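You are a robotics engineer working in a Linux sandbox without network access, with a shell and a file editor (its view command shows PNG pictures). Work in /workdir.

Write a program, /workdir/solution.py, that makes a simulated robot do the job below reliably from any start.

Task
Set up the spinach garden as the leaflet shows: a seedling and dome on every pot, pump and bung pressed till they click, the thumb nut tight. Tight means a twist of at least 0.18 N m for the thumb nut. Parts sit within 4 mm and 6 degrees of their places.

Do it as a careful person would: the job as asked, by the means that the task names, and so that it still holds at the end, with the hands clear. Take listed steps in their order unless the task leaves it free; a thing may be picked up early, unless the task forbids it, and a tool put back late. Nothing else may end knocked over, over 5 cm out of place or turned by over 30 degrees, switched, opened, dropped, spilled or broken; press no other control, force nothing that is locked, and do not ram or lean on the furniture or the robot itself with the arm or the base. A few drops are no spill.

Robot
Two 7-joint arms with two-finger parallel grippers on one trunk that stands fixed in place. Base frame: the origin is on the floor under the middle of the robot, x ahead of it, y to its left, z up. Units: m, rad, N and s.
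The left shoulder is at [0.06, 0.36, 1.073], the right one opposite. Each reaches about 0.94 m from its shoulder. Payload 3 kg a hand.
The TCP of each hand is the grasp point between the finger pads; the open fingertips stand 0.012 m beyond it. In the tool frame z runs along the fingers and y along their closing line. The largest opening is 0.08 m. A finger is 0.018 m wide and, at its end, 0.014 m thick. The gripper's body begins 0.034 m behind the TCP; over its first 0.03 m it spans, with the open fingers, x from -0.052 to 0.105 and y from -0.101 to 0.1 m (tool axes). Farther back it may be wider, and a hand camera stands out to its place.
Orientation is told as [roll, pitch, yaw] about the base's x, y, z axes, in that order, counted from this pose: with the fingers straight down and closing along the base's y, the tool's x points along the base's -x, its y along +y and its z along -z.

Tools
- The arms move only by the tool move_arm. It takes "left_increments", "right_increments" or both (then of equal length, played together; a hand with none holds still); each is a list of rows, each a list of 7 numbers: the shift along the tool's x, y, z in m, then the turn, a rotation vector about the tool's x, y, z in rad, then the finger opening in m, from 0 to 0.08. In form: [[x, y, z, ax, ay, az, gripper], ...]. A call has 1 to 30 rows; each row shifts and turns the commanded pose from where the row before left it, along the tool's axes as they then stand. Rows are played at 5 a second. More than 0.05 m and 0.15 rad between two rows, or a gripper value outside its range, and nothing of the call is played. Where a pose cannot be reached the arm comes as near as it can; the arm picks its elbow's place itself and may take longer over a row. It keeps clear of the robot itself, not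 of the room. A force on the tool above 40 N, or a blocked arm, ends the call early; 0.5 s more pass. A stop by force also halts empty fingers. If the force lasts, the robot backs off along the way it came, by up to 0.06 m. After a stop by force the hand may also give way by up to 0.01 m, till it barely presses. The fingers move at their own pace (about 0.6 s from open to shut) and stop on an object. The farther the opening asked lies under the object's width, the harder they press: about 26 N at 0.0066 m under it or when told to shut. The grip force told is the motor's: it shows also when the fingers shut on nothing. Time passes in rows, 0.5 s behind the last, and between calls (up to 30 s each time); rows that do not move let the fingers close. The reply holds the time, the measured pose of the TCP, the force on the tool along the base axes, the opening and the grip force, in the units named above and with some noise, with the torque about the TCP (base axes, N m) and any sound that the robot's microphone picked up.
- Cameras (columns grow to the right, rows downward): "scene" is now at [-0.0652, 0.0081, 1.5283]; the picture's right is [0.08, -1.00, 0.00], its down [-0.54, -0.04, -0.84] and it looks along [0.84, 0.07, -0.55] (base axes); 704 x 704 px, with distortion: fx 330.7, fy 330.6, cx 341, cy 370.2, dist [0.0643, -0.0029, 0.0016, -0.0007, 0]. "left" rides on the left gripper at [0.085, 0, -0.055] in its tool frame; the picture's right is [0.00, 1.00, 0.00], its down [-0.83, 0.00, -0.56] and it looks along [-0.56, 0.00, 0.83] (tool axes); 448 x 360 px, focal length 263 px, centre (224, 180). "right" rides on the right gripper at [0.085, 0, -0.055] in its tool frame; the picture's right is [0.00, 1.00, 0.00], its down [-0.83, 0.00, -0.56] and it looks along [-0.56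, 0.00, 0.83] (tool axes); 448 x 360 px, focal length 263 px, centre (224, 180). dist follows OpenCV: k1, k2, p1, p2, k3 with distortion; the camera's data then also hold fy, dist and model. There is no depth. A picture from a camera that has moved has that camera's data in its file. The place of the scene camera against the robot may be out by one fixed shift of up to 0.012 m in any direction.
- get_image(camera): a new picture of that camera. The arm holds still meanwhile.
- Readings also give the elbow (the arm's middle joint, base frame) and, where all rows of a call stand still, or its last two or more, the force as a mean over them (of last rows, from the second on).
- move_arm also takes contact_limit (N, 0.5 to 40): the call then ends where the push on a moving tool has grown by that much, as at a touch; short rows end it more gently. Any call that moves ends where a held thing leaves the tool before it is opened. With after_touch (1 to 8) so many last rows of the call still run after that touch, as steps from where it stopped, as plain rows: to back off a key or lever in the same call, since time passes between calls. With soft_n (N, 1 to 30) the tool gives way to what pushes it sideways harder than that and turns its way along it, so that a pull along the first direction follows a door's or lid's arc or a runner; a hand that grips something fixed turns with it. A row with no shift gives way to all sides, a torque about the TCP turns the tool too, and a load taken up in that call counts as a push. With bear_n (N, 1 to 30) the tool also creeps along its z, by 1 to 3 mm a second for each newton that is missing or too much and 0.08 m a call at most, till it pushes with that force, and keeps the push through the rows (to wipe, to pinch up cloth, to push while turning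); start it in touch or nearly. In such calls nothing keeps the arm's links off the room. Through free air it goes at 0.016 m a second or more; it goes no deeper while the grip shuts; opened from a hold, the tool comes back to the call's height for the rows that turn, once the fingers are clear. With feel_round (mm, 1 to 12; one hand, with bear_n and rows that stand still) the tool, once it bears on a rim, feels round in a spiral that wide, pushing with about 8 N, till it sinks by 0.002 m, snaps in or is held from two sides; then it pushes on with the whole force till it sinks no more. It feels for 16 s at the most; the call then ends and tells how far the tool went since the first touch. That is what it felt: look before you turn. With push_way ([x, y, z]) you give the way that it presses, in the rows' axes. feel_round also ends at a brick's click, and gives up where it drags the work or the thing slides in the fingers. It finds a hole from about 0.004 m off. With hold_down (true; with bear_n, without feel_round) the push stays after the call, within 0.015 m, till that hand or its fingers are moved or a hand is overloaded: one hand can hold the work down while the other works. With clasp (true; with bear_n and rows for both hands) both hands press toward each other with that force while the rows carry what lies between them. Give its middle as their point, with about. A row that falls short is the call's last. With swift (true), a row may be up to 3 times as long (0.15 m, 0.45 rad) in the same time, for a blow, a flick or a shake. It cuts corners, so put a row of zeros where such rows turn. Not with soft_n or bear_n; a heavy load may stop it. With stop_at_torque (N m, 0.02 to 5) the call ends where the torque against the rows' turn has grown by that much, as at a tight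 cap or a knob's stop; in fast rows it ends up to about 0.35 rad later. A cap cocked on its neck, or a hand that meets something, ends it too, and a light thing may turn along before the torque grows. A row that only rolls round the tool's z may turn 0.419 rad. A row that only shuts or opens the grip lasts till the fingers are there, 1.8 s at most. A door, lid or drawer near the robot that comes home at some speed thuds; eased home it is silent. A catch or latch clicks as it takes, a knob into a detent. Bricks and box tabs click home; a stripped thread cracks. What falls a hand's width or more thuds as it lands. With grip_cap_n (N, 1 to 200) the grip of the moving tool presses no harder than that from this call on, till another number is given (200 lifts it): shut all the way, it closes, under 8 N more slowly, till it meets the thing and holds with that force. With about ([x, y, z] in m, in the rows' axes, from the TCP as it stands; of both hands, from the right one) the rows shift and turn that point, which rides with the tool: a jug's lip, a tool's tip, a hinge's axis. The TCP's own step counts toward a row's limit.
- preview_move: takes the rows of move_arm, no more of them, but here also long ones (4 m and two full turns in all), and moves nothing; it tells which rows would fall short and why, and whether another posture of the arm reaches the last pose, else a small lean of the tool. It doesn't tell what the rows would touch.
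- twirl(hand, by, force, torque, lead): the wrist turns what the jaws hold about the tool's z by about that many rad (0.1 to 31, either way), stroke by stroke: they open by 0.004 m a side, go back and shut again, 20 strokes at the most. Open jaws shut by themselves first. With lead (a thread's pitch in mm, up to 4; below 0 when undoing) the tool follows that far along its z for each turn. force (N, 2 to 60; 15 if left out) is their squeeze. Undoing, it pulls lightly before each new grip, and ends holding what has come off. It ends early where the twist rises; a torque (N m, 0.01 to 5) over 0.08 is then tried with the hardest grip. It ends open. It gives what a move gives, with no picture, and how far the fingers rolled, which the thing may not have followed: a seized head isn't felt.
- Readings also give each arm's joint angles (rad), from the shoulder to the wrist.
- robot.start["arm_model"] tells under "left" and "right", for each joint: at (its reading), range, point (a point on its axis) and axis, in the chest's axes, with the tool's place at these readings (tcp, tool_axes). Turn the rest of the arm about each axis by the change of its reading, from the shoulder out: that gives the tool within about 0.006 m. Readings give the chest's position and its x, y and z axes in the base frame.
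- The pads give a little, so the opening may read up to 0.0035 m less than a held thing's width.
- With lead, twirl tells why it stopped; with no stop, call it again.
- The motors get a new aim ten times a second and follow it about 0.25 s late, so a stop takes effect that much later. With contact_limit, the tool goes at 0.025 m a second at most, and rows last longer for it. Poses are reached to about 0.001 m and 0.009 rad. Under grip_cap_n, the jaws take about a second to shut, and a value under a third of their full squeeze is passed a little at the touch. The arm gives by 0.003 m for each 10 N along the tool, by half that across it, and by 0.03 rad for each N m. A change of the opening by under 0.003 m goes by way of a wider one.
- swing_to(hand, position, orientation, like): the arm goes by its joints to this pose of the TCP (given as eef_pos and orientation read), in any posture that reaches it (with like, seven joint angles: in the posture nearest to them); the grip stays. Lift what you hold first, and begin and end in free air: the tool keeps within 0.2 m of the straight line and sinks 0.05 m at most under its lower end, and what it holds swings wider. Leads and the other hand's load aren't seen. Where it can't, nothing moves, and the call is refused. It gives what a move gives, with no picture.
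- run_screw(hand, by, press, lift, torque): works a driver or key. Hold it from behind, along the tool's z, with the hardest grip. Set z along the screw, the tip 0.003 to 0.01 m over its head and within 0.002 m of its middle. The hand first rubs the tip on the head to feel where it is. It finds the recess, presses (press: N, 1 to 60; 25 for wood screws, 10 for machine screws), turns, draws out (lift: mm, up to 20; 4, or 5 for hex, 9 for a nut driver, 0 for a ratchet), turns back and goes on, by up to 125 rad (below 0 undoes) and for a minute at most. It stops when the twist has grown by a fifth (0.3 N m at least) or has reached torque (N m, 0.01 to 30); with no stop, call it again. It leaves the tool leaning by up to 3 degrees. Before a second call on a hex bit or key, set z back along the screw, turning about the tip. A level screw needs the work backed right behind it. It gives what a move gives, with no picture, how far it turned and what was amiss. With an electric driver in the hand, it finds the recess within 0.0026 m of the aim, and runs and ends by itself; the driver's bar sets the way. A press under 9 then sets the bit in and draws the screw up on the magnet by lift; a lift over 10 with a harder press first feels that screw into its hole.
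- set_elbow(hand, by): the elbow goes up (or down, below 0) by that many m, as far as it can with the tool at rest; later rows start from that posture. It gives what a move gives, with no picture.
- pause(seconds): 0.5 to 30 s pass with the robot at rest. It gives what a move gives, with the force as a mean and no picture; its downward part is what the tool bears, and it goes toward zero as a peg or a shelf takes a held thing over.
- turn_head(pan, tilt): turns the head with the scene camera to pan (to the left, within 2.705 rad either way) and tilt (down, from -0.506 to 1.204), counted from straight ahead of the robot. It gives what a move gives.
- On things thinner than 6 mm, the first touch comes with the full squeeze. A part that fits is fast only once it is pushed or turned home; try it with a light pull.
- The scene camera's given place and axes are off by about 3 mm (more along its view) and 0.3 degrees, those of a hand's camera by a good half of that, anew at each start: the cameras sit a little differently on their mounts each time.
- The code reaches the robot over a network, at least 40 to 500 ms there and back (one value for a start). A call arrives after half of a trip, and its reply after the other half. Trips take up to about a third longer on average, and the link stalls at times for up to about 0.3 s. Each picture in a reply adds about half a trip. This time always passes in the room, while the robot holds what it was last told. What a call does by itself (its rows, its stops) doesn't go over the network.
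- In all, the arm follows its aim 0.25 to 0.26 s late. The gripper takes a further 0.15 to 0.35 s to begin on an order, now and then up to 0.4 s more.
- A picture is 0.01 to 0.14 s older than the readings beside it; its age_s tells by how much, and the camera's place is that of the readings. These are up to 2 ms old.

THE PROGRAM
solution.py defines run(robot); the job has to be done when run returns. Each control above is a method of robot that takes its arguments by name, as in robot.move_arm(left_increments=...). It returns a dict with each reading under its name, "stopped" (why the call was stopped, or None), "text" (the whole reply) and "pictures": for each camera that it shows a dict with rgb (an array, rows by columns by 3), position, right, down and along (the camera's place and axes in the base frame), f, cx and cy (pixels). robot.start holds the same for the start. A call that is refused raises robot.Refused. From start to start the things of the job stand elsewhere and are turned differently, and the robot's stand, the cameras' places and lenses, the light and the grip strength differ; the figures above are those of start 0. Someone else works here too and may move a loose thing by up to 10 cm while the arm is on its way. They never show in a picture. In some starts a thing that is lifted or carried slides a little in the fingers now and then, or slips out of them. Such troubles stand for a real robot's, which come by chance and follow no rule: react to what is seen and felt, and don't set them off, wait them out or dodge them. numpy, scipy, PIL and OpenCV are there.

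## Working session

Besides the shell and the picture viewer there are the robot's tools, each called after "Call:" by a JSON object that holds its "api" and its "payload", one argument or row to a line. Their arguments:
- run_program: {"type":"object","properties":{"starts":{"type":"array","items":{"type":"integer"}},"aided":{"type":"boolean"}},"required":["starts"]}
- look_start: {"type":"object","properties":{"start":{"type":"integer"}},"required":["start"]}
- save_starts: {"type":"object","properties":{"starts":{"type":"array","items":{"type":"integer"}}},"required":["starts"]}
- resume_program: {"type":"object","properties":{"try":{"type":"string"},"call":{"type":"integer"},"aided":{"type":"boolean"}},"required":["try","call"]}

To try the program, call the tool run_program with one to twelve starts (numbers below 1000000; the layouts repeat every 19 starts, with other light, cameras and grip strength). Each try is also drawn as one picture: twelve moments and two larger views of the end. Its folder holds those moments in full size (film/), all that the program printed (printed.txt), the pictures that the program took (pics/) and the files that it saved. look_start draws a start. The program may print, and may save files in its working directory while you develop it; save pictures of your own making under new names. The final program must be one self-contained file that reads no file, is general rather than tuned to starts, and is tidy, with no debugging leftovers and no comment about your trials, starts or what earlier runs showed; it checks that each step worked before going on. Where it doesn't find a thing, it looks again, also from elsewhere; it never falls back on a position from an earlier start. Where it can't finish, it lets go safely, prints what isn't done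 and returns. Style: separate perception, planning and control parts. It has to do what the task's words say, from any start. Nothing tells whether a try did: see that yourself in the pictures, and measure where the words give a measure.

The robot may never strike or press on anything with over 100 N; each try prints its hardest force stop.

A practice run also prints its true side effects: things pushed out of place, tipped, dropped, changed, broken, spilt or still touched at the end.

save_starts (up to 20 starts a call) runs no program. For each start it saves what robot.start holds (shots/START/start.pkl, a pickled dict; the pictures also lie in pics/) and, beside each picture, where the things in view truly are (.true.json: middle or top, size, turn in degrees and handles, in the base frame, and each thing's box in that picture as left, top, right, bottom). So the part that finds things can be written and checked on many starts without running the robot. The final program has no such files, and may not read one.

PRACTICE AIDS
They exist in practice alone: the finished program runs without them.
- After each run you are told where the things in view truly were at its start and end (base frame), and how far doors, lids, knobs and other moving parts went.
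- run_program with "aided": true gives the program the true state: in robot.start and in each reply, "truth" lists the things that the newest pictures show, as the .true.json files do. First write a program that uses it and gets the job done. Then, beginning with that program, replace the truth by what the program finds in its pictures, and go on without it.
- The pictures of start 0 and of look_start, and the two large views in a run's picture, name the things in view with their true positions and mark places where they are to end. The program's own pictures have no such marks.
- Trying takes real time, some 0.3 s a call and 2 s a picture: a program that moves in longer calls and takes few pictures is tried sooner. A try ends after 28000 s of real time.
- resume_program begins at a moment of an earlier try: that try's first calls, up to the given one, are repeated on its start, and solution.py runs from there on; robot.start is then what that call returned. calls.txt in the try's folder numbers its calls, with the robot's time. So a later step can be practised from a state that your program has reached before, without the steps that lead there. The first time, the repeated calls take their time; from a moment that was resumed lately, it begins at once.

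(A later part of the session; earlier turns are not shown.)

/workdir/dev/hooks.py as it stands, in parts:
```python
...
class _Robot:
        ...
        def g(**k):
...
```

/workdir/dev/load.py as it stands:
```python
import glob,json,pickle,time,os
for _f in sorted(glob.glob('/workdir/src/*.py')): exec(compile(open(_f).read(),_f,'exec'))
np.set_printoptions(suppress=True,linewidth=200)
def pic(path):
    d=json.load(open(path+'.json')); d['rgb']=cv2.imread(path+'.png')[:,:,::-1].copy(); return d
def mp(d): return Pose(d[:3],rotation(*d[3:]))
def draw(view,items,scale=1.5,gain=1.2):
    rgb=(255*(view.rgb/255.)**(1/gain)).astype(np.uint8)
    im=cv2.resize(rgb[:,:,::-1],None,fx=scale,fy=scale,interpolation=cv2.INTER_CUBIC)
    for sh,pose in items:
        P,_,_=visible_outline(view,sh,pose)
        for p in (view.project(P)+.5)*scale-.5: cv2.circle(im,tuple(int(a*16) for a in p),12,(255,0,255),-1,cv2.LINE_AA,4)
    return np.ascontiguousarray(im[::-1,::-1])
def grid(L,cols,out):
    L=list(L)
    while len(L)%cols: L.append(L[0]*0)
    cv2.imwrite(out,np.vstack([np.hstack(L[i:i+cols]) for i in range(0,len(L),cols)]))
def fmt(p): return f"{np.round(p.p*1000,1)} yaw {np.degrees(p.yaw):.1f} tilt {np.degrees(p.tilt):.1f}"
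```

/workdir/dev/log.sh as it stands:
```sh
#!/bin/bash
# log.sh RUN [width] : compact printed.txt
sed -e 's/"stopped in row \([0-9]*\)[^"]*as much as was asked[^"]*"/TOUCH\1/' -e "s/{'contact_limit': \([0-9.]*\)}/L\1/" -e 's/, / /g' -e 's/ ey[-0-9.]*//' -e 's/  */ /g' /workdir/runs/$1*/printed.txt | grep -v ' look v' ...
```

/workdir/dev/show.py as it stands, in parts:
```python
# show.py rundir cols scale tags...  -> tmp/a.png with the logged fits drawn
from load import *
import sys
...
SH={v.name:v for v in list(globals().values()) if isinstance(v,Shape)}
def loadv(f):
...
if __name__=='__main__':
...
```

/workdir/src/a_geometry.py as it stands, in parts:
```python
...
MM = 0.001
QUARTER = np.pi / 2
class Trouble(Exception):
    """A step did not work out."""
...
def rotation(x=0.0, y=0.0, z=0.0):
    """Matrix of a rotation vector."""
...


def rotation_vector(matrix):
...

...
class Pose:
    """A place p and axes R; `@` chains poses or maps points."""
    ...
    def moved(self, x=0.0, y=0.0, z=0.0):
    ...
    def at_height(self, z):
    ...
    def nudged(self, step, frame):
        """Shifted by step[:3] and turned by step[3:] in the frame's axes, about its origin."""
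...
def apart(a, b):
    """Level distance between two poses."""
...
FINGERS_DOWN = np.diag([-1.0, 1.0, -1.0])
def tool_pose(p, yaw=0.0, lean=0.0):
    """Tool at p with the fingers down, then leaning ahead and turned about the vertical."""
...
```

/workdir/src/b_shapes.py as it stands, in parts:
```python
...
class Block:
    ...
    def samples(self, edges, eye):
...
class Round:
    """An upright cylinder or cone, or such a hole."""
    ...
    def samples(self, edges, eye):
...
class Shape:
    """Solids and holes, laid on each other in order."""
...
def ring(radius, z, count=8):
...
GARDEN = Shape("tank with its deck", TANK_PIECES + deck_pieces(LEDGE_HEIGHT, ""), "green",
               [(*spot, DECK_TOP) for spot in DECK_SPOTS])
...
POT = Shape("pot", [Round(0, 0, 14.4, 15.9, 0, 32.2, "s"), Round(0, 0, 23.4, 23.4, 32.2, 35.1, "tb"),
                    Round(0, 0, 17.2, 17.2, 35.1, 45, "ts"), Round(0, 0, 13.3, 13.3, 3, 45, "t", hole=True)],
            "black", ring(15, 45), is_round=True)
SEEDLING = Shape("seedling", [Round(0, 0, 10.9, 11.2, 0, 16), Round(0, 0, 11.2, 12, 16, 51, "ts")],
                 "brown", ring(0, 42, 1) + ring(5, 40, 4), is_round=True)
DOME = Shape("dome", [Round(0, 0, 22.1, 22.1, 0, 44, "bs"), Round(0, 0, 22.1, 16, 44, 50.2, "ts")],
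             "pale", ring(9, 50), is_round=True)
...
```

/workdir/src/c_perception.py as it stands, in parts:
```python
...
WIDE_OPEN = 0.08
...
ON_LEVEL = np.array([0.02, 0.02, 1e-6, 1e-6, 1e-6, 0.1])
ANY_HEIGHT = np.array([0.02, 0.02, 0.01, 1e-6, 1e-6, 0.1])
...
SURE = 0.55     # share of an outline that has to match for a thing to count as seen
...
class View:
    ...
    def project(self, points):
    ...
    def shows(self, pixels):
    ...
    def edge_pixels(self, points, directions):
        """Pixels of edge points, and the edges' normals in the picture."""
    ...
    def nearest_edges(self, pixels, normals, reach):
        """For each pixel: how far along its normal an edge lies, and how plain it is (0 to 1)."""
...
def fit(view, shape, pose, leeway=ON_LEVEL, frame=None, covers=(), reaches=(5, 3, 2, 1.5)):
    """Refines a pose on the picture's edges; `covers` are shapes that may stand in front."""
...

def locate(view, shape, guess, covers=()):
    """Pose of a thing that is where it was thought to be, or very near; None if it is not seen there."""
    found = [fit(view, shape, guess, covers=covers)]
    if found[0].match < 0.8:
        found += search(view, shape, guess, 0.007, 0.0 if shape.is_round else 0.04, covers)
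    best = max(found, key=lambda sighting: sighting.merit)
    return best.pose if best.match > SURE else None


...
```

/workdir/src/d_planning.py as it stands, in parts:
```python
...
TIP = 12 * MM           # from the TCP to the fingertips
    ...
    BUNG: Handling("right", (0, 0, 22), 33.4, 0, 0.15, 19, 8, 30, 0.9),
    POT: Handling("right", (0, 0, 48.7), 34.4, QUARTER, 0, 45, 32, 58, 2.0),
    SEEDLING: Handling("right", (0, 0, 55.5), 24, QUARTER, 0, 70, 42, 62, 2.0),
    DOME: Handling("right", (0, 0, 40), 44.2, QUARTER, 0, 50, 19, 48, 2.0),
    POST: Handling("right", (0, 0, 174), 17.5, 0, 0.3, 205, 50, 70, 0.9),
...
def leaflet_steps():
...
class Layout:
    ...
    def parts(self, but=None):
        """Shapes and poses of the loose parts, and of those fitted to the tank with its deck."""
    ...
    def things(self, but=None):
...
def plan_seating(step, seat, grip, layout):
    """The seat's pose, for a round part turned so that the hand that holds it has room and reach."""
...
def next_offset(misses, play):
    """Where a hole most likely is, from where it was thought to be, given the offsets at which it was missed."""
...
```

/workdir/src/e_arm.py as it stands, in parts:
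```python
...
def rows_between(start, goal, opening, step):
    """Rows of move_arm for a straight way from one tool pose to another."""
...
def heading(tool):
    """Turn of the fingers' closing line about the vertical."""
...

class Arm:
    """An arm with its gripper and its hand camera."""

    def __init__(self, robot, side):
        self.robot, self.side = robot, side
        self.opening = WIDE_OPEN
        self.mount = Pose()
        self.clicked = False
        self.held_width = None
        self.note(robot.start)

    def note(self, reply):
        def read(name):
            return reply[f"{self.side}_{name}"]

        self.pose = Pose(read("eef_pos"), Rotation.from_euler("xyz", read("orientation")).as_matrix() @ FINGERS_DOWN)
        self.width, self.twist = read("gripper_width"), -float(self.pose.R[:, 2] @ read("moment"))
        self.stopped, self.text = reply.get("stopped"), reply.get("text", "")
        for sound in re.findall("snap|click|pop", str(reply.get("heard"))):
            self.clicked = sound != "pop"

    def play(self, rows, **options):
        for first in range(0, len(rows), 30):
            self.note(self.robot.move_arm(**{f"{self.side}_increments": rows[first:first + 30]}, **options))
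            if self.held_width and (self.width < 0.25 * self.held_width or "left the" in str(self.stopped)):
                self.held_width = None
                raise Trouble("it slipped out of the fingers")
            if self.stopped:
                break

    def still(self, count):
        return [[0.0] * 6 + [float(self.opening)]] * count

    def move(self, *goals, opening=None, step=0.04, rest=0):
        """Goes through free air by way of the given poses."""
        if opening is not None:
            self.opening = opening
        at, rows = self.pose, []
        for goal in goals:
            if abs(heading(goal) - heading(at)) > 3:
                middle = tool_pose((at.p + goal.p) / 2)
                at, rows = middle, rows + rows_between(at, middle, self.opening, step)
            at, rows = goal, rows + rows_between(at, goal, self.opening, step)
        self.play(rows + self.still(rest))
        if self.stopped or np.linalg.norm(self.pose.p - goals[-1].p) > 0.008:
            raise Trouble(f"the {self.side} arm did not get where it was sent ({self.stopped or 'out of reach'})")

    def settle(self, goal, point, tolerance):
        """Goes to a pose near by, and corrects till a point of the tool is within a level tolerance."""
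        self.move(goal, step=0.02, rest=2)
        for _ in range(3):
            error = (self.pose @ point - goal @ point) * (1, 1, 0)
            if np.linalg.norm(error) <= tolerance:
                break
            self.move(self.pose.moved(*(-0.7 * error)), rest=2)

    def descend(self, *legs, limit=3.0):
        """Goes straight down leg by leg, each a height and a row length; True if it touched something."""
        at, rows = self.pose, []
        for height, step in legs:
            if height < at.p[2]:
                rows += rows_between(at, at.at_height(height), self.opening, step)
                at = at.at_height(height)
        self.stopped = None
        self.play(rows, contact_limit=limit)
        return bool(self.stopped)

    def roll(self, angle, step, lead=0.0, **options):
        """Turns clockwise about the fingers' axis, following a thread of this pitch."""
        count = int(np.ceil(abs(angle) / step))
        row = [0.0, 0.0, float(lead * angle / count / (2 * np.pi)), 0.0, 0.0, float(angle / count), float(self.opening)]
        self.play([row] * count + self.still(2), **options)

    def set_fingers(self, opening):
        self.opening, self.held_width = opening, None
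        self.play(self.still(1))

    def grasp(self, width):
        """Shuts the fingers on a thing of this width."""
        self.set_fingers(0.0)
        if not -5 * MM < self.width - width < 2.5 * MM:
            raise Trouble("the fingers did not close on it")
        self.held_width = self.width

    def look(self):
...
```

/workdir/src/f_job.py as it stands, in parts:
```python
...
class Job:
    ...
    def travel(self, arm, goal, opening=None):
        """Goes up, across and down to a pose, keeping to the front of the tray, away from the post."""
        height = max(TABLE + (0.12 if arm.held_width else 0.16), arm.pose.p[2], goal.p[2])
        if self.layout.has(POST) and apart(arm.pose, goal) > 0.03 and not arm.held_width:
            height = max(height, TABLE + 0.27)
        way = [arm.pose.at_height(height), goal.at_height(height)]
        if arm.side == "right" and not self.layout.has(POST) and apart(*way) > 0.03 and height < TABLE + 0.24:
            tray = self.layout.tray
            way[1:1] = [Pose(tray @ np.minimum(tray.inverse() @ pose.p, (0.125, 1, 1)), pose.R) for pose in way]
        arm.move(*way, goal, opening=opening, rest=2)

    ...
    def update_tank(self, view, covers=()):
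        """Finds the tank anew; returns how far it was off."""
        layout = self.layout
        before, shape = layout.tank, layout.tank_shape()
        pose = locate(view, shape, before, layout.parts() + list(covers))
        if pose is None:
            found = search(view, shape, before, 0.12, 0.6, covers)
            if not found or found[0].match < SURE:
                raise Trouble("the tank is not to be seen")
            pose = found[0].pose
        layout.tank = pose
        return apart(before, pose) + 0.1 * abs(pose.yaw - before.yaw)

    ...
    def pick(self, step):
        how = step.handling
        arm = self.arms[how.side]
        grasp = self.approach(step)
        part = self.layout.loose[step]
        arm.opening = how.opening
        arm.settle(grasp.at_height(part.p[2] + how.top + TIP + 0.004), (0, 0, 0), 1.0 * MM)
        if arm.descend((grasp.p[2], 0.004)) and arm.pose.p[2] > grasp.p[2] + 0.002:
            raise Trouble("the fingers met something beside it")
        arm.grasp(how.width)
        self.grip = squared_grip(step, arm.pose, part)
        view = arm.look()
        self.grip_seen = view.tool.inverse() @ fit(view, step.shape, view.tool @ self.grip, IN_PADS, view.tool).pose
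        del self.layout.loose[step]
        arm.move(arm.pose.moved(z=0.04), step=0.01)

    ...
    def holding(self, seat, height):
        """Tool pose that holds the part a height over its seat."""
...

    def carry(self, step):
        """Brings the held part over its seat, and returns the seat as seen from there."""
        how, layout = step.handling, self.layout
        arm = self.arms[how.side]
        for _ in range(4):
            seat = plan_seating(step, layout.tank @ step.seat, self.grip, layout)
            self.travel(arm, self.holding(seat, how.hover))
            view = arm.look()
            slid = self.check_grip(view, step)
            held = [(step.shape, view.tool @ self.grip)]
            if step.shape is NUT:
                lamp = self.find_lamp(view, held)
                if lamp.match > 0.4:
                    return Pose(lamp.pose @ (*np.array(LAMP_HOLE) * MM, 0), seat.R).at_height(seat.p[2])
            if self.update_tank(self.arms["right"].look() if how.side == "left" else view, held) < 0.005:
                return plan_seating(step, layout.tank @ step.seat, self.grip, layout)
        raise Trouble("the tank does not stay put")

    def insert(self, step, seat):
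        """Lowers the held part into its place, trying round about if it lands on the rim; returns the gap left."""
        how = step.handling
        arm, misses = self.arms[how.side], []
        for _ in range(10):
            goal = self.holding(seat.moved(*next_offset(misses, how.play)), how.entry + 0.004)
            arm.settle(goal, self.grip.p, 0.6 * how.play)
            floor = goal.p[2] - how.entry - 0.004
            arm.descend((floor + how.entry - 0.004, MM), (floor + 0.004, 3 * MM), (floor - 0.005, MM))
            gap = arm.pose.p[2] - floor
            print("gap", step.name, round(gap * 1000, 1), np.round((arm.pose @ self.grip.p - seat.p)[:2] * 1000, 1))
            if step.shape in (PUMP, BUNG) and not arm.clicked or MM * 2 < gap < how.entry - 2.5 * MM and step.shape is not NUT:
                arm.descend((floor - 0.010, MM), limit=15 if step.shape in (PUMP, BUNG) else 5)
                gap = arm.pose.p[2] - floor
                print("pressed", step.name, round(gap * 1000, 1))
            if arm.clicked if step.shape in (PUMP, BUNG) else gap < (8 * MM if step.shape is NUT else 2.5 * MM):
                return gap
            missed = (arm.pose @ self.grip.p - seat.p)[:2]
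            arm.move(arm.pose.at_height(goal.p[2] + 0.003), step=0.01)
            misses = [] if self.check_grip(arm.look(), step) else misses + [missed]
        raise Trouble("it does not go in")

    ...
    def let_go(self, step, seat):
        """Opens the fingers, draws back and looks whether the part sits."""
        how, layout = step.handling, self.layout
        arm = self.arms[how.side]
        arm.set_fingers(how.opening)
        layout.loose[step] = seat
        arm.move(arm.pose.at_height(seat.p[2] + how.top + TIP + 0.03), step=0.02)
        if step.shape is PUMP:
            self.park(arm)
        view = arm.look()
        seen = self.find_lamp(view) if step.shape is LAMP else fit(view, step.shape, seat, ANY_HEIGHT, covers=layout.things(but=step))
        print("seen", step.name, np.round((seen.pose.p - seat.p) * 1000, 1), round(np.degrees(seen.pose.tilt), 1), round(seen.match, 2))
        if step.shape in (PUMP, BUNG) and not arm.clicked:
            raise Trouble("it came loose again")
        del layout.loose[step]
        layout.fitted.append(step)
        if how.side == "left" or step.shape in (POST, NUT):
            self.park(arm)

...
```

View /workdir/tmp/a.png

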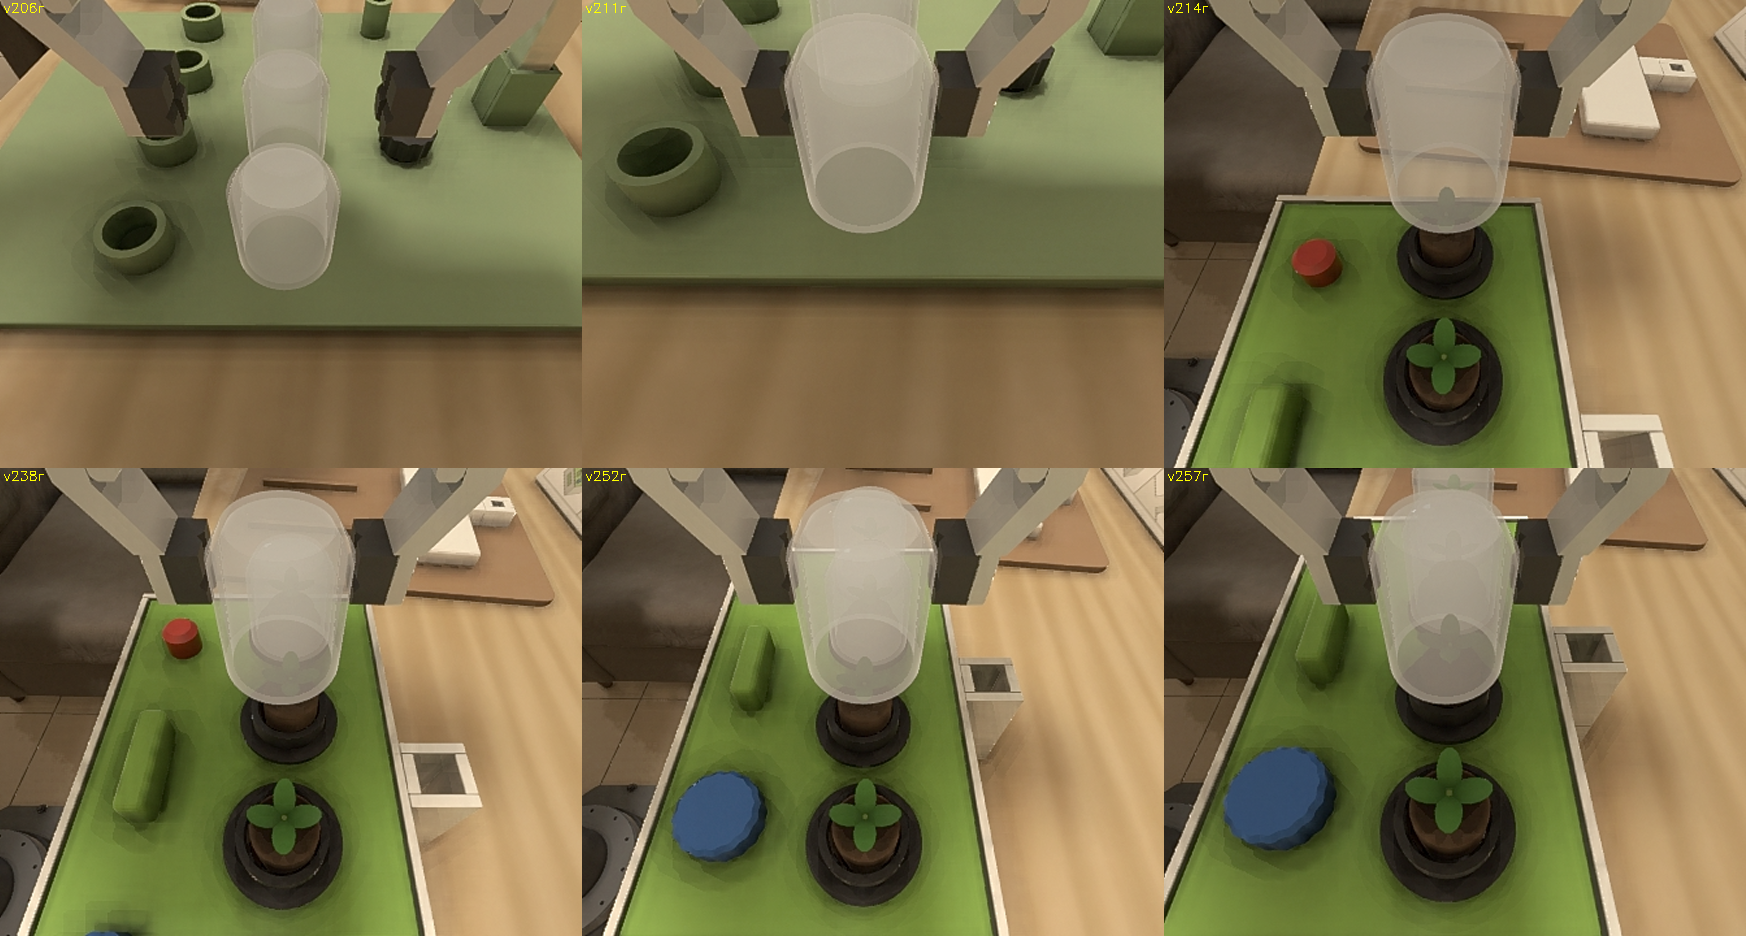

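```bash
cd /workdir/dev; cat > t8.py <<'E'
from load import *
import sys
sys.argv=['x','020_start1','1','1']
from show import loadv,SH
steps=leaflet_steps()
L=[]
D2=Shape("dome", [Round(0, 0, 22.1, 22.1, 0, 44, "bs"), Round(0, 0, 22.1, 16, 44, 50.2, "ts")],"pale", ring(9, 50), is_round=True)
for f in sorted(glob.glob('/workdir/runs/020_start*/v*r.json')):
    d,v=loadv(f[:-5]); F={x[0]:x for x in d['fits']}
    if 'tank with its deck' in F and ('dome' in F or 'seedling' in F):
        tank=Pose(F['tank with its deck'][1],np.array(F['tank with its deck'][2])); k='dome' if 'dome' in F else 'seedling'
        held=Pose(F[k][5],np.array(F[k][6])); out=[]; items=[]
        for s in steps:
            if s.shape is POT:
                seat=tank@s.seat
                cov=[(SH[k],held)]+[(SEEDLING,tank@t.seat) for t in steps if t.shape is SEEDLING and k=='dome']+[(GARDEN,tank)]
                r=fit(v,POT,seat,ON_LEVEL,covers=cov)
                out.append(f"{'*' if apart(seat,held)<.015 else ' '}{np.round((r.pose.p-seat.p)[:2]*1000,1)} m{r.match:.2f} v{r.in_view:.2f}"); items.append((POT,r.pose))
        print(f[-22:],k,*out); L.append(draw(v,items,1.3))
grid(L[:9],3,'/workdir/tmp/a.png')
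E
python3 t8.py; cd ..;  dev/log.sh 020_start2 150 | grep -E '^(gap|seen|==)'
```

```text
/020_start1/v154r.json seedling *[-0.3  0.7] m0.88 v0.85  [0.  0.4] m0.95 v1.00  [0. 0.] m0.00 v0.00  [0. 0.] m0.00 v0.00
/020_start1/v169r.json seedling  [0.  0.7] m0.88 v0.19 *[-0.   0.4] m0.91 v0.87  [-1.5  0.2] m0.95 v1.00  [0. 0.] m0.00 v0.00
/020_start1/v184r.json seedling  [0.1 3.8] m0.47 v0.25  [0.6 0.2] m0.78 v0.24 *[-1.4  0.4] m0.90 v0.85  [-0.3  0.8] m0.90 v1.00
/020_start1/v199r.json seedling  [0.3 1.6] m0.47 v0.76  [-0.4  3.1] m0.58 v0.23  [-1.3  0.1] m0.88 v0.20 *[-0.3  0.9] m0.88 v0.86
/020_start1/v214r.json dome *[0.2 0.7] m0.76 v0.82  [0.6 0.1] m0.85 v0.91  [0. 0.] m0.00 v0.00  [0. 0.] m0.00 v0.00
/020_start1/v238r.json dome  [0. 0.] m0.00 v0.00 *[1.  0.1] m0.79 v0.79  [-1.1  0. ] m0.83 v0.90  [0. 0.] m0.00 v0.00
/020_start1/v252r.json dome  [0. 0.] m0.00 v0.00  [0. 0.] m0.00 v0.00 *[-1.1  0.1] m0.77 v0.81  [-0.1  0.9] m0.84 v0.93
== pump (after call 8)
gap pump 0.1 [-0.4 -0. ]
seen pump [ 2.9 -11.8 8.2] 0.0 0.78
== deck (after call 25)
gap deck 3.1 [-1.6 0.9]
seen deck [-1.8 1.2 0.8] 0.0 0.94
== level stick (after call 44)
gap level stick 0.6 [-0. 0.3]
seen level stick [-2.2 0. 2.8] 0.0 0.91
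== bung (after call 59)
gap bung 8.0 [-1.6 -3.3]
seen bung [-0.6 -1.7 0.9] 0.0 0.94
== pot 1 (after call 75)
gap pot 1 1.0 [1. 1.5]
seen pot 1 [1.3 1.6 0.3] 0.0 0.79
== pot 2 (after call 92)
```

```bash
cd /workdir; python3 - <<'E'
import re
def sub(f,a,b,n=1):
    s=open(f).read(); assert s.count(a)>=1,(f,a); open(f,'w').write(s.replace(a,b) if n==0 else s.replace(a,b,n))
f='src/e_arm.py'
s=open(f).read()
i=s.index('class Arm:')
s=s[:i]+'''class Arm:
    """An arm with its gripper and its hand camera.

    Rows count from the commanded pose, round which the joints stick and slip. So that pose is
    kept as `aim`, and only drawn a little toward each reading.
    """

    def __init__(self, robot, side):
        self.robot, self.side = robot, side
        self.opening = WIDE_OPEN
        self.mount = Pose()
        self.clicked = False
        self.held_width = None
        self.note(robot.start)
        self.aim = self.pose

    def note(self, reply):
        def read(name):
            return reply[f"{self.side}_{name}"]

        self.pose = Pose(read("eef_pos"), Rotation.from_euler("xyz", read("orientation")).as_matrix() @ FINGERS_DOWN)
        self.width, self.twist = read("gripper_width"), -float(self.pose.R[:, 2] @ read("moment"))
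        self.stopped = reply.get("stopped")
        for sound in re.findall("snap|click|pop", str(reply.get("heard"))):
            self.clicked = sound != "pop"

    def play(self, rows, trim=0.0, **options):
        """Plays rows till one is stopped; `trim` is how far the aim is then drawn toward the reading."""
        for first in range(0, len(rows), 30):
            batch = rows[first:first + 30]
            self.note(self.robot.move_arm(**{f"{self.side}_increments": batch}, **options))
            for row in batch:
                self.aim = self.aim @ Pose(row[:3], rotation(*row[3:6]))
            if self.stopped or np.linalg.norm(self.pose.p - self.aim.p) > 0.008:
                self.aim = self.pose
            if self.held_width and (self.width < 0.25 * self.held_width or "left the" in str(self.stopped)):
                self.held_width = None
                raise Trouble("it slipped out of the fingers")
            if self.stopped:
                return
        error = np.r_[self.pose.p - self.aim.p, rotation_vector(self.pose.R @ self.aim.R.T)]
        self.aim = self.aim.nudged(trim * error, Pose(self.aim.p))

    def still(self, count):
        return [[0.0] * 6 + [float(self.opening)]] * count

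    def move(self, *goals, opening=None, step=0.04, rest=0):
        """Goes through free air by way of the given poses."""
        if opening is not None:
            self.opening = opening
        at, rows = self.aim, []
        for goal in goals:
            if abs(heading(goal) - heading(at)) > 3:
                middle = tool_pose((at.p + goal.p) / 2)
                at, rows = middle, rows + rows_between(at, middle, self.opening, step)
            at, rows = goal, rows + rows_between(at, goal, self.opening, step)
        self.play(rows + self.still(rest), trim=0.12)
        if self.stopped or np.linalg.norm(self.pose.p - goals[-1].p) > 0.008:
            raise Trouble(f"the {self.side} arm did not get where it was sent ({self.stopped or 'out of reach'})")

    def rise(self, height, step=0.02):
        self.move(self.aim.at_height(height), step=step)

    def descend(self, *legs, limit=3.0):
        """Goes straight down leg by leg, each a height and a row length; True if it touched something."""
        at, rows = self.aim, []
        for height, step in legs:
            if height < at.p[2]:
                rows += rows_between(at, at.at_height(height), self.opening, step)
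                at = at.at_height(height)
        self.stopped = None
        self.play(rows, trim=0.3, contact_limit=limit)
        if self.stopped:
            self.aim = at.at_height(self.pose.p[2])
        return bool(self.stopped)

'''+s[s.index('    def roll('):]
open(f,'w').write(s.rstrip('\n')+'\n')

f='src/f_job.py'
sub(f,"""arm.pose.p[2], goal.p[2])
        if self""","""arm.aim.p[2], goal.p[2])
        if self""")
sub(f,"way = [arm.pose.at_height(height),","way = [arm.aim.at_height(height),")
sub(f,"""        arm.opening = how.opening
        arm.settle(grasp.at_height(part.p[2] + how.top + TIP + 0.004), (0, 0, 0), 1.0 * MM)
        if arm.descend((grasp.p[2], 0.004)) and arm.pose.p[2] > grasp.p[2] + 0.002:
            raise Trouble("the fingers met something beside it")
""","""        arm.move(grasp.at_height(part.p[2] + how.top + TIP + 0.008), opening=how.opening, step=0.02)
        if arm.descend((grasp.p[2], 0.004)) and arm.pose.p[2] > grasp.p[2] + 0.002:
            raise Trouble("the fingers met something beside it")
        for _ in range(3):
            if arm.pose.p[2] < grasp.p[2] - 0.9 * MM:
                arm.rise(arm.aim.p[2] + MM)
""")
sub(f,"arm.move(arm.pose.moved(z=0.04), step=0.01)","arm.rise(arm.aim.p[2] + 0.04, step=0.01)")
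sub(f,"""            if self.update_tank(self.arms["right"].look() if how.side == "left" else view, held) < 0.005:
                return plan_seating(step, layout.tank @ step.seat, self.grip, layout)
""","""            if self.update_tank(self.arms["right"].look() if how.side == "left" else view, held) < 0.005:
                seat = plan_seating(step, layout.tank @ step.seat, self.grip, layout)
                return seat.moved(*self.pot_offset(view, step, held)) if step.shape in (SEEDLING, DOME) else seat
""")
sub(f,"""    def carry(self, step):""","""    def pot_offset(self, view, step, held):
        \"\"\"How far the pot under a seedling or dome stands off the middle of its hole.\"\"\"
        pot = next(other for other in self.steps if other.shape is POT and other.number == step.number)
        seat = self.layout.tank @ pot.seat
        seen = fit(view, POT, seat, covers=self.layout.things(but=pot) + held)
        return seen.pose.p - seat.p if seen.match > SURE and apart(seen.pose, seat) < 3 * MM else np.zeros(3)

    def carry(self, step):""")
sub(f,"""        for _ in range(10):
            goal = self.holding(seat.moved(*next_offset(misses, how.play)), how.entry + 0.004)
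            arm.settle(goal, self.grip.p, 0.6 * how.play)
            floor = goal.p[2] - how.entry - 0.004
            arm.descend((floor + how.entry - 0.004, MM), (floor + 0.004, 3 * MM), (floor - 0.005, MM))
""","""        for _ in range(14):
            seated = self.holding(seat.moved(*next_offset(misses, how.play)), 0)
            floor = seated.p[2]
            arm.move(seated.moved(z=how.entry + 0.012), step=0.02)
            arm.descend((floor + how.entry + 0.003, 3 * MM), (floor + how.entry - 0.003, MM),
                        (floor + 0.003, 3 * MM), (floor - 0.005, MM))
""")
sub(f,"arm.move(arm.pose.at_height(goal.p[2] + 0.003), step=0.01)","arm.rise(floor + how.entry + 0.012)")
sub(f,"arm.move(arm.pose.at_height(seat.p[2] + how.top + TIP + 0.03), step=0.02)","arm.rise(seat.p[2] + how.top + TIP + 0.03)")
sub(f,"fit(view, step.shape, seat, ANY_HEIGHT, covers","fit(view, step.shape, seat, covers")
sub(f,"pose = locate(view, shape, before, layout.parts() + list(covers))","pose = locate(view, shape, before, layout.parts() + list(covers), plain=1.0)")
f='src/c_perception.py'
sub(f,"def locate(view, shape, guess, covers=()):","def locate(view, shape, guess, covers=(), plain=0.8):")
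sub(f,"if found[0].match < 0.8:","if found[0].match < plain:")
f='src/d_planning.py'
sub(f,"(0, 0, 48.7), 34.4, QUARTER, 0, 45, 32, 58, 2.0)","(0, 0, 49.3), 34.4, QUARTER, 0, 45, 32, 58, 2.0)")
sub(f,"QUARTER, 0, 50, 19, 48, 2.0)","QUARTER, 0, 50, 10, 48, 1.1)")
f='src/b_shapes.py'
sub(f,"""Round(0, 0, 22.1, 16, 44, 50.2, "ts")],
             "pale\"""","""Round(0, 0, 22.1, 16, 44, 50.2, "ts")],
             "pale\"""")
E
cd dev; cat > t9.py <<'E'
from load import *
import sys
sys.argv=['x','020_start1','1','1']
from show import loadv,SH
d,v=loadv('/workdir/runs/020_start1/v211r'); x=d['fits'][0]; g=Pose(x[5],np.array(x[6]))
def circ(r,z):
    a=np.linspace(0,6.28,60); return g@np.c_[r*np.cos(a),r*np.sin(a),z+0*a]
im=cv2.resize(v.rgb[:,:,::-1],None,fx=5,fy=5,interpolation=cv2.INTER_CUBIC); im=np.clip((im.astype(float)-60)*1.8,0,255).astype(np.uint8)
for r,z,c in ((22.1,0,(255,0,255)),(18.5,0,(0,0,255)),(22.1,44,(255,0,0)),(16,50.2,(0,200,0))):
    for p in (v.project(circ(r*MM,z*MM))+.5)*5-.5: cv2.circle(im,tuple(int(a) for a in p),2,c,-1)
cv2.imwrite('/workdir/tmp/a.png',im[::-1,::-1][0:1000,600:1600])
E
python3 t9.py
```

```text
(no output)
```

View /workdir/tmp/a.png

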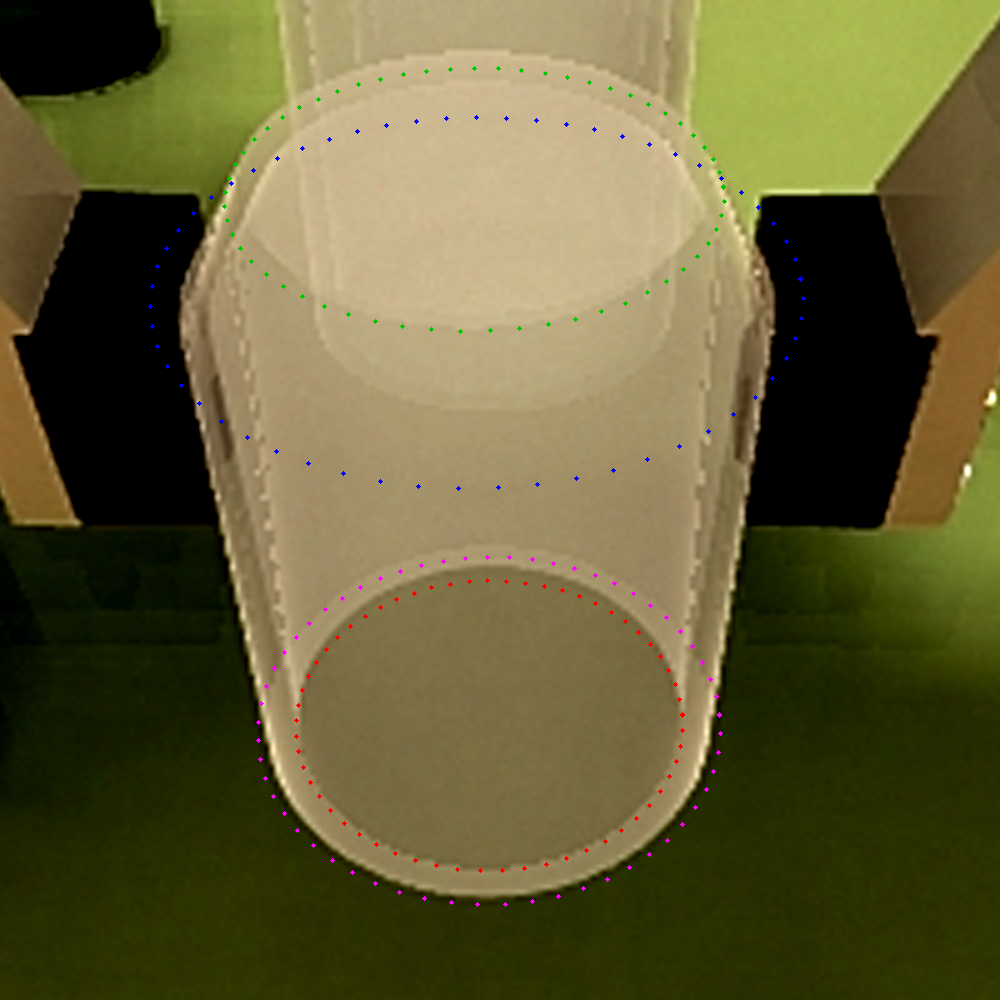

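```bash
cd /workdir/dev; cat > t9.py <<'E'
from load import *
import sys
from scipy.optimize import least_squares
sys.argv=['x','020_start1','1','1']
from show import loadv,SH
V=[]
for k,(a,b) in enumerate(((206,211),(231,235),(245,249))):
    for n in (a,b):
        d,v=loadv(f'/workdir/runs/020_start1/v{n}r'); x=d['fits'][0]
        V.append((k,n==b,v,np.array(x[5] if n==b else x[1])))
A=np.linspace(0,6.283,48,endpoint=False); C=np.c_[np.cos(A),np.sin(A),0*A]; T=np.c_[-np.sin(A),np.cos(A),0*A]
def edges(q,k,held,v,p0):
    p=np.array([p0[0],p0[1],.748]); ax=v.tool.R[:,0]*(1,1,0); ay=v.tool.R[:,1]*(1,1,0)
    p=p+ax*q[8+3*k]*MM+ay*q[9+3*k+held]*MM
    ro,ri,rs,zs,rt,zt=q[:6]; E=[]
    for r,z in ((ro,0),(ri,q[6]),(rt,zt)): E.append((p+C*r*MM+(0,0,z*MM),T))
    E+= [(P+p,D) for P,D in Round(0,0,ro,rs,0,zs).samples('s',v.camera.p-p)]
    E=[(P if len(P)==48 else P[np.linspace(0,len(P)-1,16).astype(int)],D if len(D)==48 else D[:1].repeat(16,0)) for P,D in E]
    E[2]=(E[2][0][(C@ax)<-.3],E[2][1][(C@ax)<-.3]) if 0 else E[2]
    return np.vstack([e[0] for e in E]),np.vstack([e[1] for e in E])
q=np.r_[21.5,18.9,19.8,44,16.6,51,0,0,np.zeros(9)]; q0=q.copy()
for reach in (3,2,1.5,1.5):
    obs=[]
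    for a in V:
        P,D=edges(q,*a); px,n=a[2].edge_pixels(P,D); o,w=a[2].nearest_edges(px,n,reach); obs.append((px+n*o[:,None],n,w*a[2].shows(px)))
    def res(q): return np.r_[np.concatenate([((a[2].project(edges(q,*a)[0])-o[0])*o[1]).sum(1)*o[2] for a,o in zip(V,obs)]),(q-q0)*np.r_[.1,.1,.1,10,.1,.1,10,10,[.1]*9]]
    q=least_squares(res,q,loss='cauchy',f_scale=.5).x; print(np.round(q,2))
L=[]
for a in V[:2]:
    v=a[2]; im=cv2.resize(v.rgb[:,:,::-1],None,fx=4,fy=4,interpolation=cv2.INTER_CUBIC); im=np.clip((im.astype(float)-60)*1.8,0,255).astype(np.uint8)
    for p in (v.project(edges(q,*a)[0])+.5)*4-.5: cv2.circle(im,tuple(int(round(a)) for a in p),2,(255,0,255),-1)
    L.append(im[::-1,::-1][0:950,550:1250])
grid(L,2,'/workdir/tmp/a.png')
E
python3 t9.py
```

```text
[21.25 18.81 19.92 44.   15.9  51.08  1.63 -0.    0.72 -0.01 -0.07  0.74 -0.05 -0.1   0.88  0.03  0.13]
[20.83 18.76 20.23 44.   15.8  51.34  2.07 -0.    1.05 -0.02 -0.07  1.03 -0.04  0.03  1.29  0.03  0.17]
[20.68 18.75 20.29 44.   15.77 51.47  2.26  0.    1.19 -0.02 -0.07  1.17 -0.03  0.06  1.4   0.01  0.19]
[20.64 18.74 20.32 44.   15.76 51.51  2.31 -0.    1.22 -0.02 -0.07  1.21 -0.03  0.05  1.44  0.01  0.17]
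```

View /workdir/tmp/a.png

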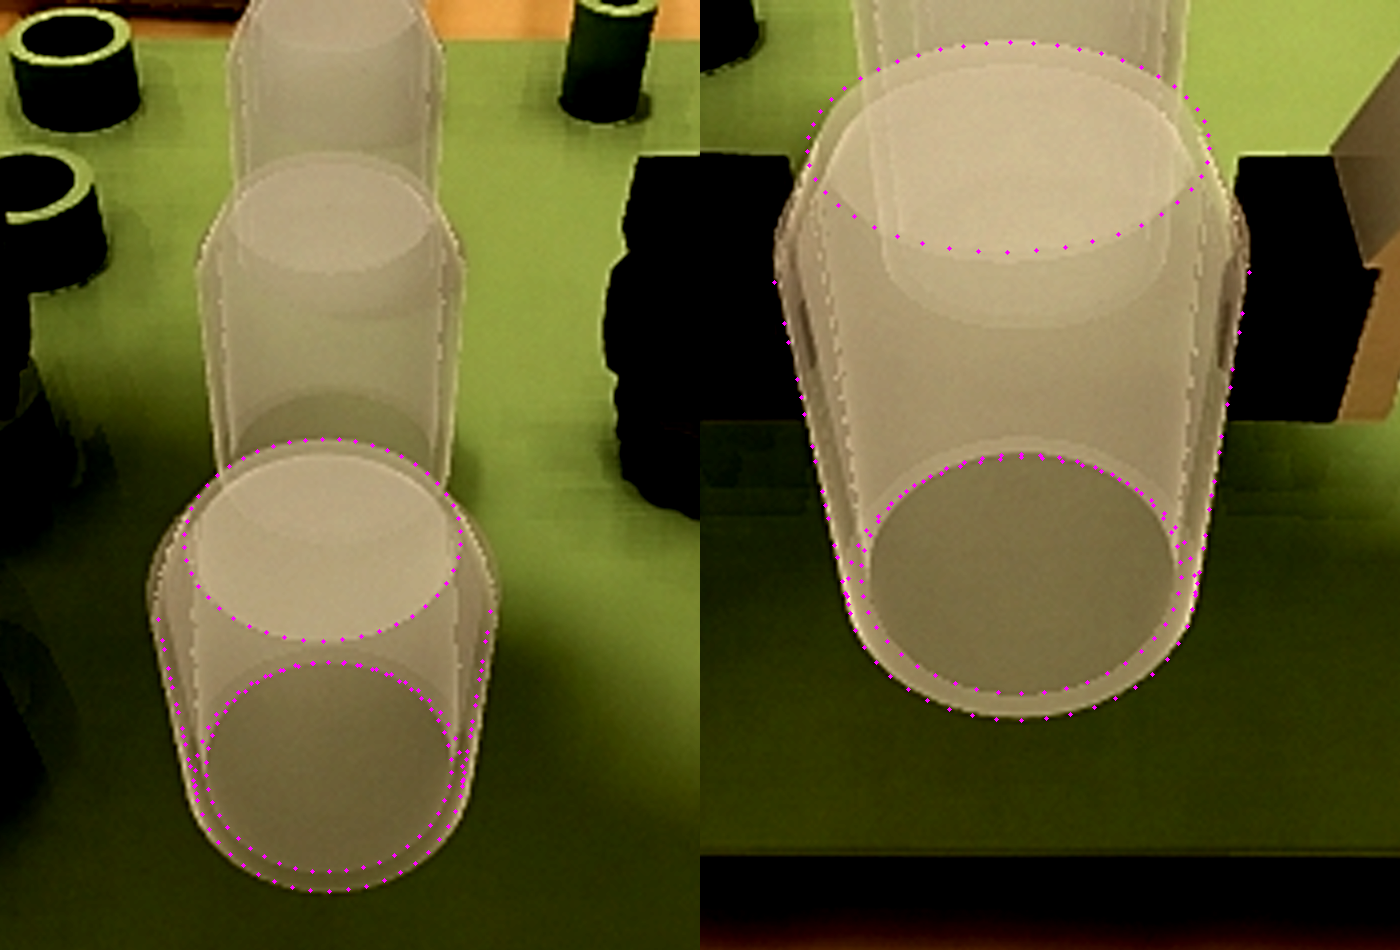

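```bash
cd /workdir/dev; python3 - <<'E'
s=open('t9.py').read()
s=s.replace("""    E[2]=(E[2][0][(C@ax)<-.3],E[2][1][(C@ax)<-.3]) if 0 else E[2]
""","""    k=(C@ax)>0.1; E[0]=(E[0][0][k],E[0][1][k])
""").replace("(ri,q[6])","(ri,0)").replace("np.r_[21.5,18.9,19.8,44,16.6,51,0,0,np.zeros(9)]","np.r_[21,18.6,20.3,44,15.8,51.5,0,0,np.zeros(9)]")
open('t9.py','w').write(s)
E
python3 t9.py; grep -h 'TRUE.*dome' ../runs/020_start1/printed.txt; ls ../runs/020_start1 | head -20; python3 -c "
import json;d=json.load(open('/workdir/shots/1/pics/000_right.true.json'));print([t for t in d['things'] if 'dome' in t['name']] if isinstance(d,dict) else [t for t in d if 'dome' in t['name']])"; ../dev/log.sh 020_start1 | grep 'fit dome' | head -12
```

```text
[21.37 19.03 21.76 44.   16.03 50.25 -0.    0.   -0.18  0.01  0.09 -0.21  0.02  0.27  0.01  0.04  0.29]
[22.26 19.09 21.68 44.   16.09 49.96 -0.   -0.   -0.39  0.03  0.1  -0.37  0.01  1.13 -0.24  0.01  0.49]
[22.36 19.13 21.63 44.   16.09 49.9  -0.    0.   -0.39  0.03  0.12 -0.37  0.01  1.25 -0.28  0.02  0.62]
[22.35 19.15 21.62 44.   16.1  49.92  0.    0.   -0.37  0.02  0.24 -0.36  0.01  1.25 -0.26  0.02  0.96]
   TRUE seedling dome [0.734, -0.175, 0.773] -84.0 0
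   TRUE seedling dome [0.51, -0.024, 1.017] -180.0 0
   TRUE seedling dome [0.663, 0.037, 0.842] -89.0 0
   TRUE seedling dome [0.663, 0.093, 0.842] -89.0 0
calls.txt
film
film.png
pics
printed.txt
solution.py
state_bung.json
state_deck.json
state_dome1.json
state_dome2.json
state_dome3.json
state_levelstick.json
state_pot1.json
state_pot2.json
state_pot3.json
state_pot4.json
state_pump.json
state_seedling1.json
state_seedling2.json
state_seedling3.json
[{'name': 'seedling dome', 'centre': [0.734, -0.175, 0.773], 'size': [0.044, 0.044, 0.05], 'yaw': -84.0, 'tilt': 0, 'foot_top_z': [0.748, 0.798], 'box': [302, 143, 336, 178]}, {'name': 'seedling dome', 'centre': [0.742, -0.242, 0.773], 'size': [0.044, 0.044, 0.05], 'yaw': -84.0, 'tilt': 0, 'foot_top_z': [0.748, 0.798], 'box': [264, 148, 293, 181]}, {'name': 'seedling dome', 'centre': [0.749, -0.31, 0.773], 'size': [0.044, 0.044, 0.05], 'yaw': -84.0, 'tilt': 0, 'foot_top_z': [0.748, 0.798], 'box': [225, 151, 252, 185]}, {'name': 'seedling dome', 'centre': [0.757, -0.377, 0.773], 'size': [0.044, 0.044, 0.05], 'yaw': -84.0, 'tilt': 0, 'foot_top_z': [0.748, 0.798], 'box': [185, 154, 213, 189]}]
 fit dome: [ 757.2 -377.7 748. ] y6.5 t0.0 d[-0.4 -0.1 0. ] m0.93 v1.00
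 fit dome: [ 756.9 -372.5 747. ] y6.5 t2.5 d[-0.7 5.1 -0.8] m0.74 v0.79
 fit dome: [663. 92.2 817.3] y0.4 t0.0 d[1.7 0.7 0.4] m0.91 v1.00
 fit dome: [ 749.2 -310.2 748. ] y6.5 t0.0 d[-0.7 -0.3 -0. ] m0.91 v1.00
 fit dome: [ 746.5 -305.4 746.4] y6.5 t1.1 d[-0.9 5.4 -1.4] m0.76 v0.80
 fit dome: [663.1 36.8 817. ] y0.6 t0.0 d[1.2 1.3 0.1] m0.89 v1.00
 fit dome: [ 741.6 -242.6 748. ] y6.5 t0.0 d[-0.7 -0.2 -0. ] m0.92 v1.00
 fit dome: [ 741.4 -237.3 745.9] y6.6 t1.4 d[-0.9 5. -1.7] m0.74 v0.80
```

View /workdir/tmp/a.png

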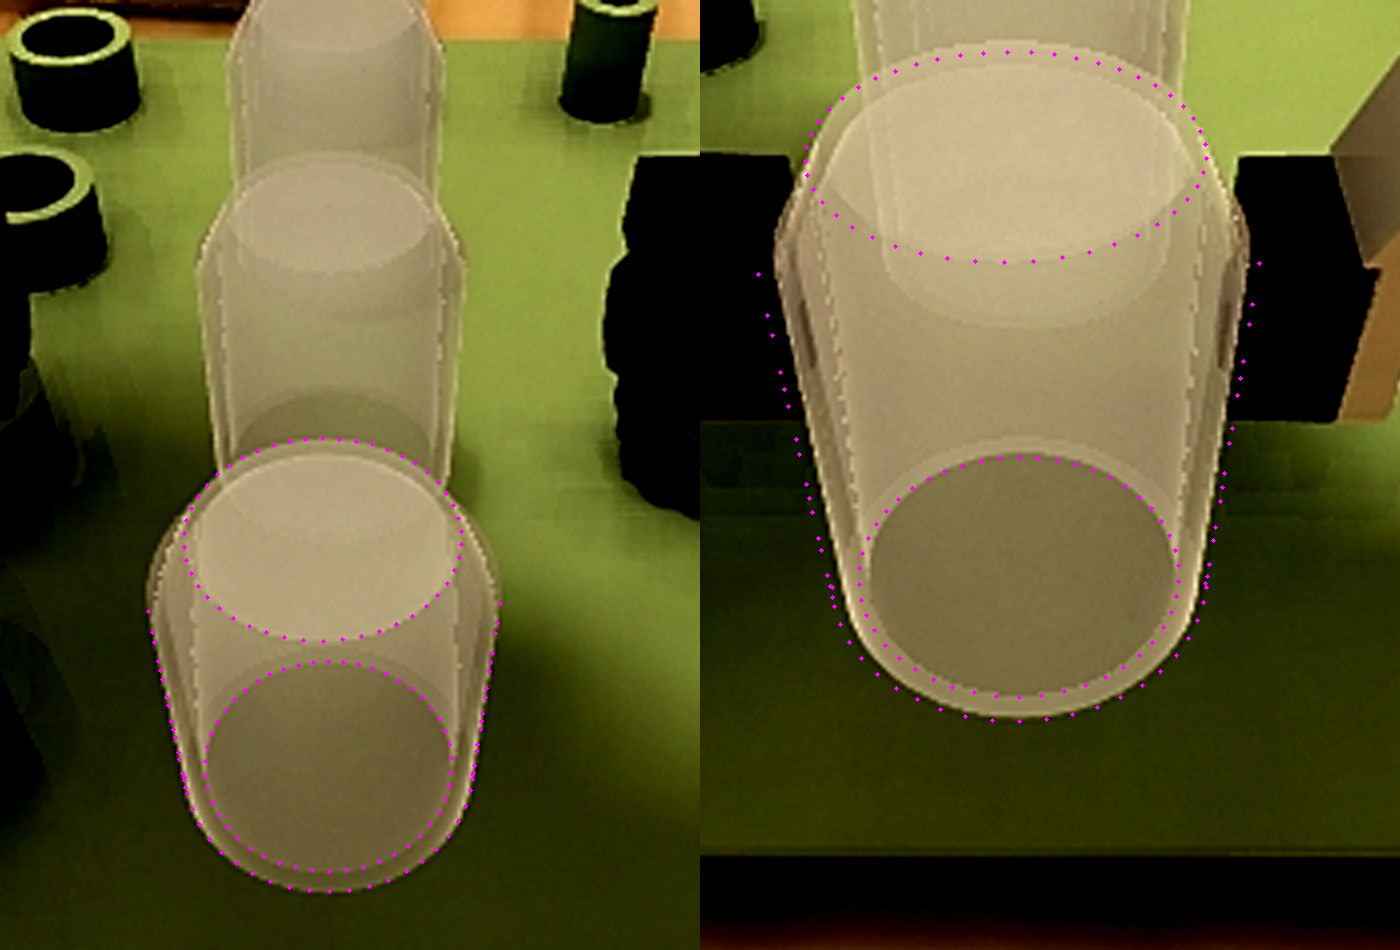

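```bash
cd /workdir; for r in 020_start1 011_start0 013_start0; do echo $r; dev/log.sh $r 200 | awk '/^==/{n=$2" "$3} /^ #.* [rl] 1 /{ if (match($0,/w[0-9.]+\/[0-9.]+/)) {s=substr($0,RSTART,RLENGTH); split(s,a,"/"); if (a[2]>10) print n, s}}' | tr '\n' ';'; echo; done; grep -rh "grip_cap" runs/*/calls.txt | head -3
```

```text
020_start1
pump (after w9.3/35.3;deck (after w11.9/34.4;level stick w17.9/35.3;level stick w17.9/34.5;level stick w17.9/34.7;bung (after w32.7/34.8;pot 1 w33.0/34.8;pot 2 w33.3/35.1;pot 3 w33.5/35.1;pot 4 w33.1/34.7;seedling 1 w22.3/35.1;seedling 2 w22.2/34.8;seedling 3 w22.1/35.0;seedling 4 w22.1/35.0;dome 1 w40.1/34.8;dome 2 w40.1/34.7;dome 3 w40.1/34.6;
011_start0
level stick w18.3/25.8;bung (after w33.0/26.2;bung (after w33.0/26.5;bung (after w33.0/25.9;bung (after w33.0/26.3;bung (after w33.0/25.7;bung (after w33.0/25.9;bung (after w33.0/25.9;bung (after w33.0/26.2;pot 1 w33.7/26.3;pot 2 w33.6/26.0;pot 3 w33.5/25.9;pot 4 w33.3/26.7;seedling 1 w22.3/26.5;seedling 2 w22.6/26.1;seedling 3 w22.2/25.9;seedling 4 w22.5/25.4;dome 1 w40.8/25.3;dome 2 w40.7/26.0;dome 3 w40.8/25.7;
013_start0
dome 4 w40.6/26.3;post (after w17.5/26.3;lamp (after w32.0/25.4;lamp (after w32.0/26.2;lamp (after w32.0/25.7;lamp (after w32.0/26.1;lamp (after w32.0/26.2;lamp (after w32.0/25.8;lamp (after w32.0/25.7;lamp (after w32.0/26.2;
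```

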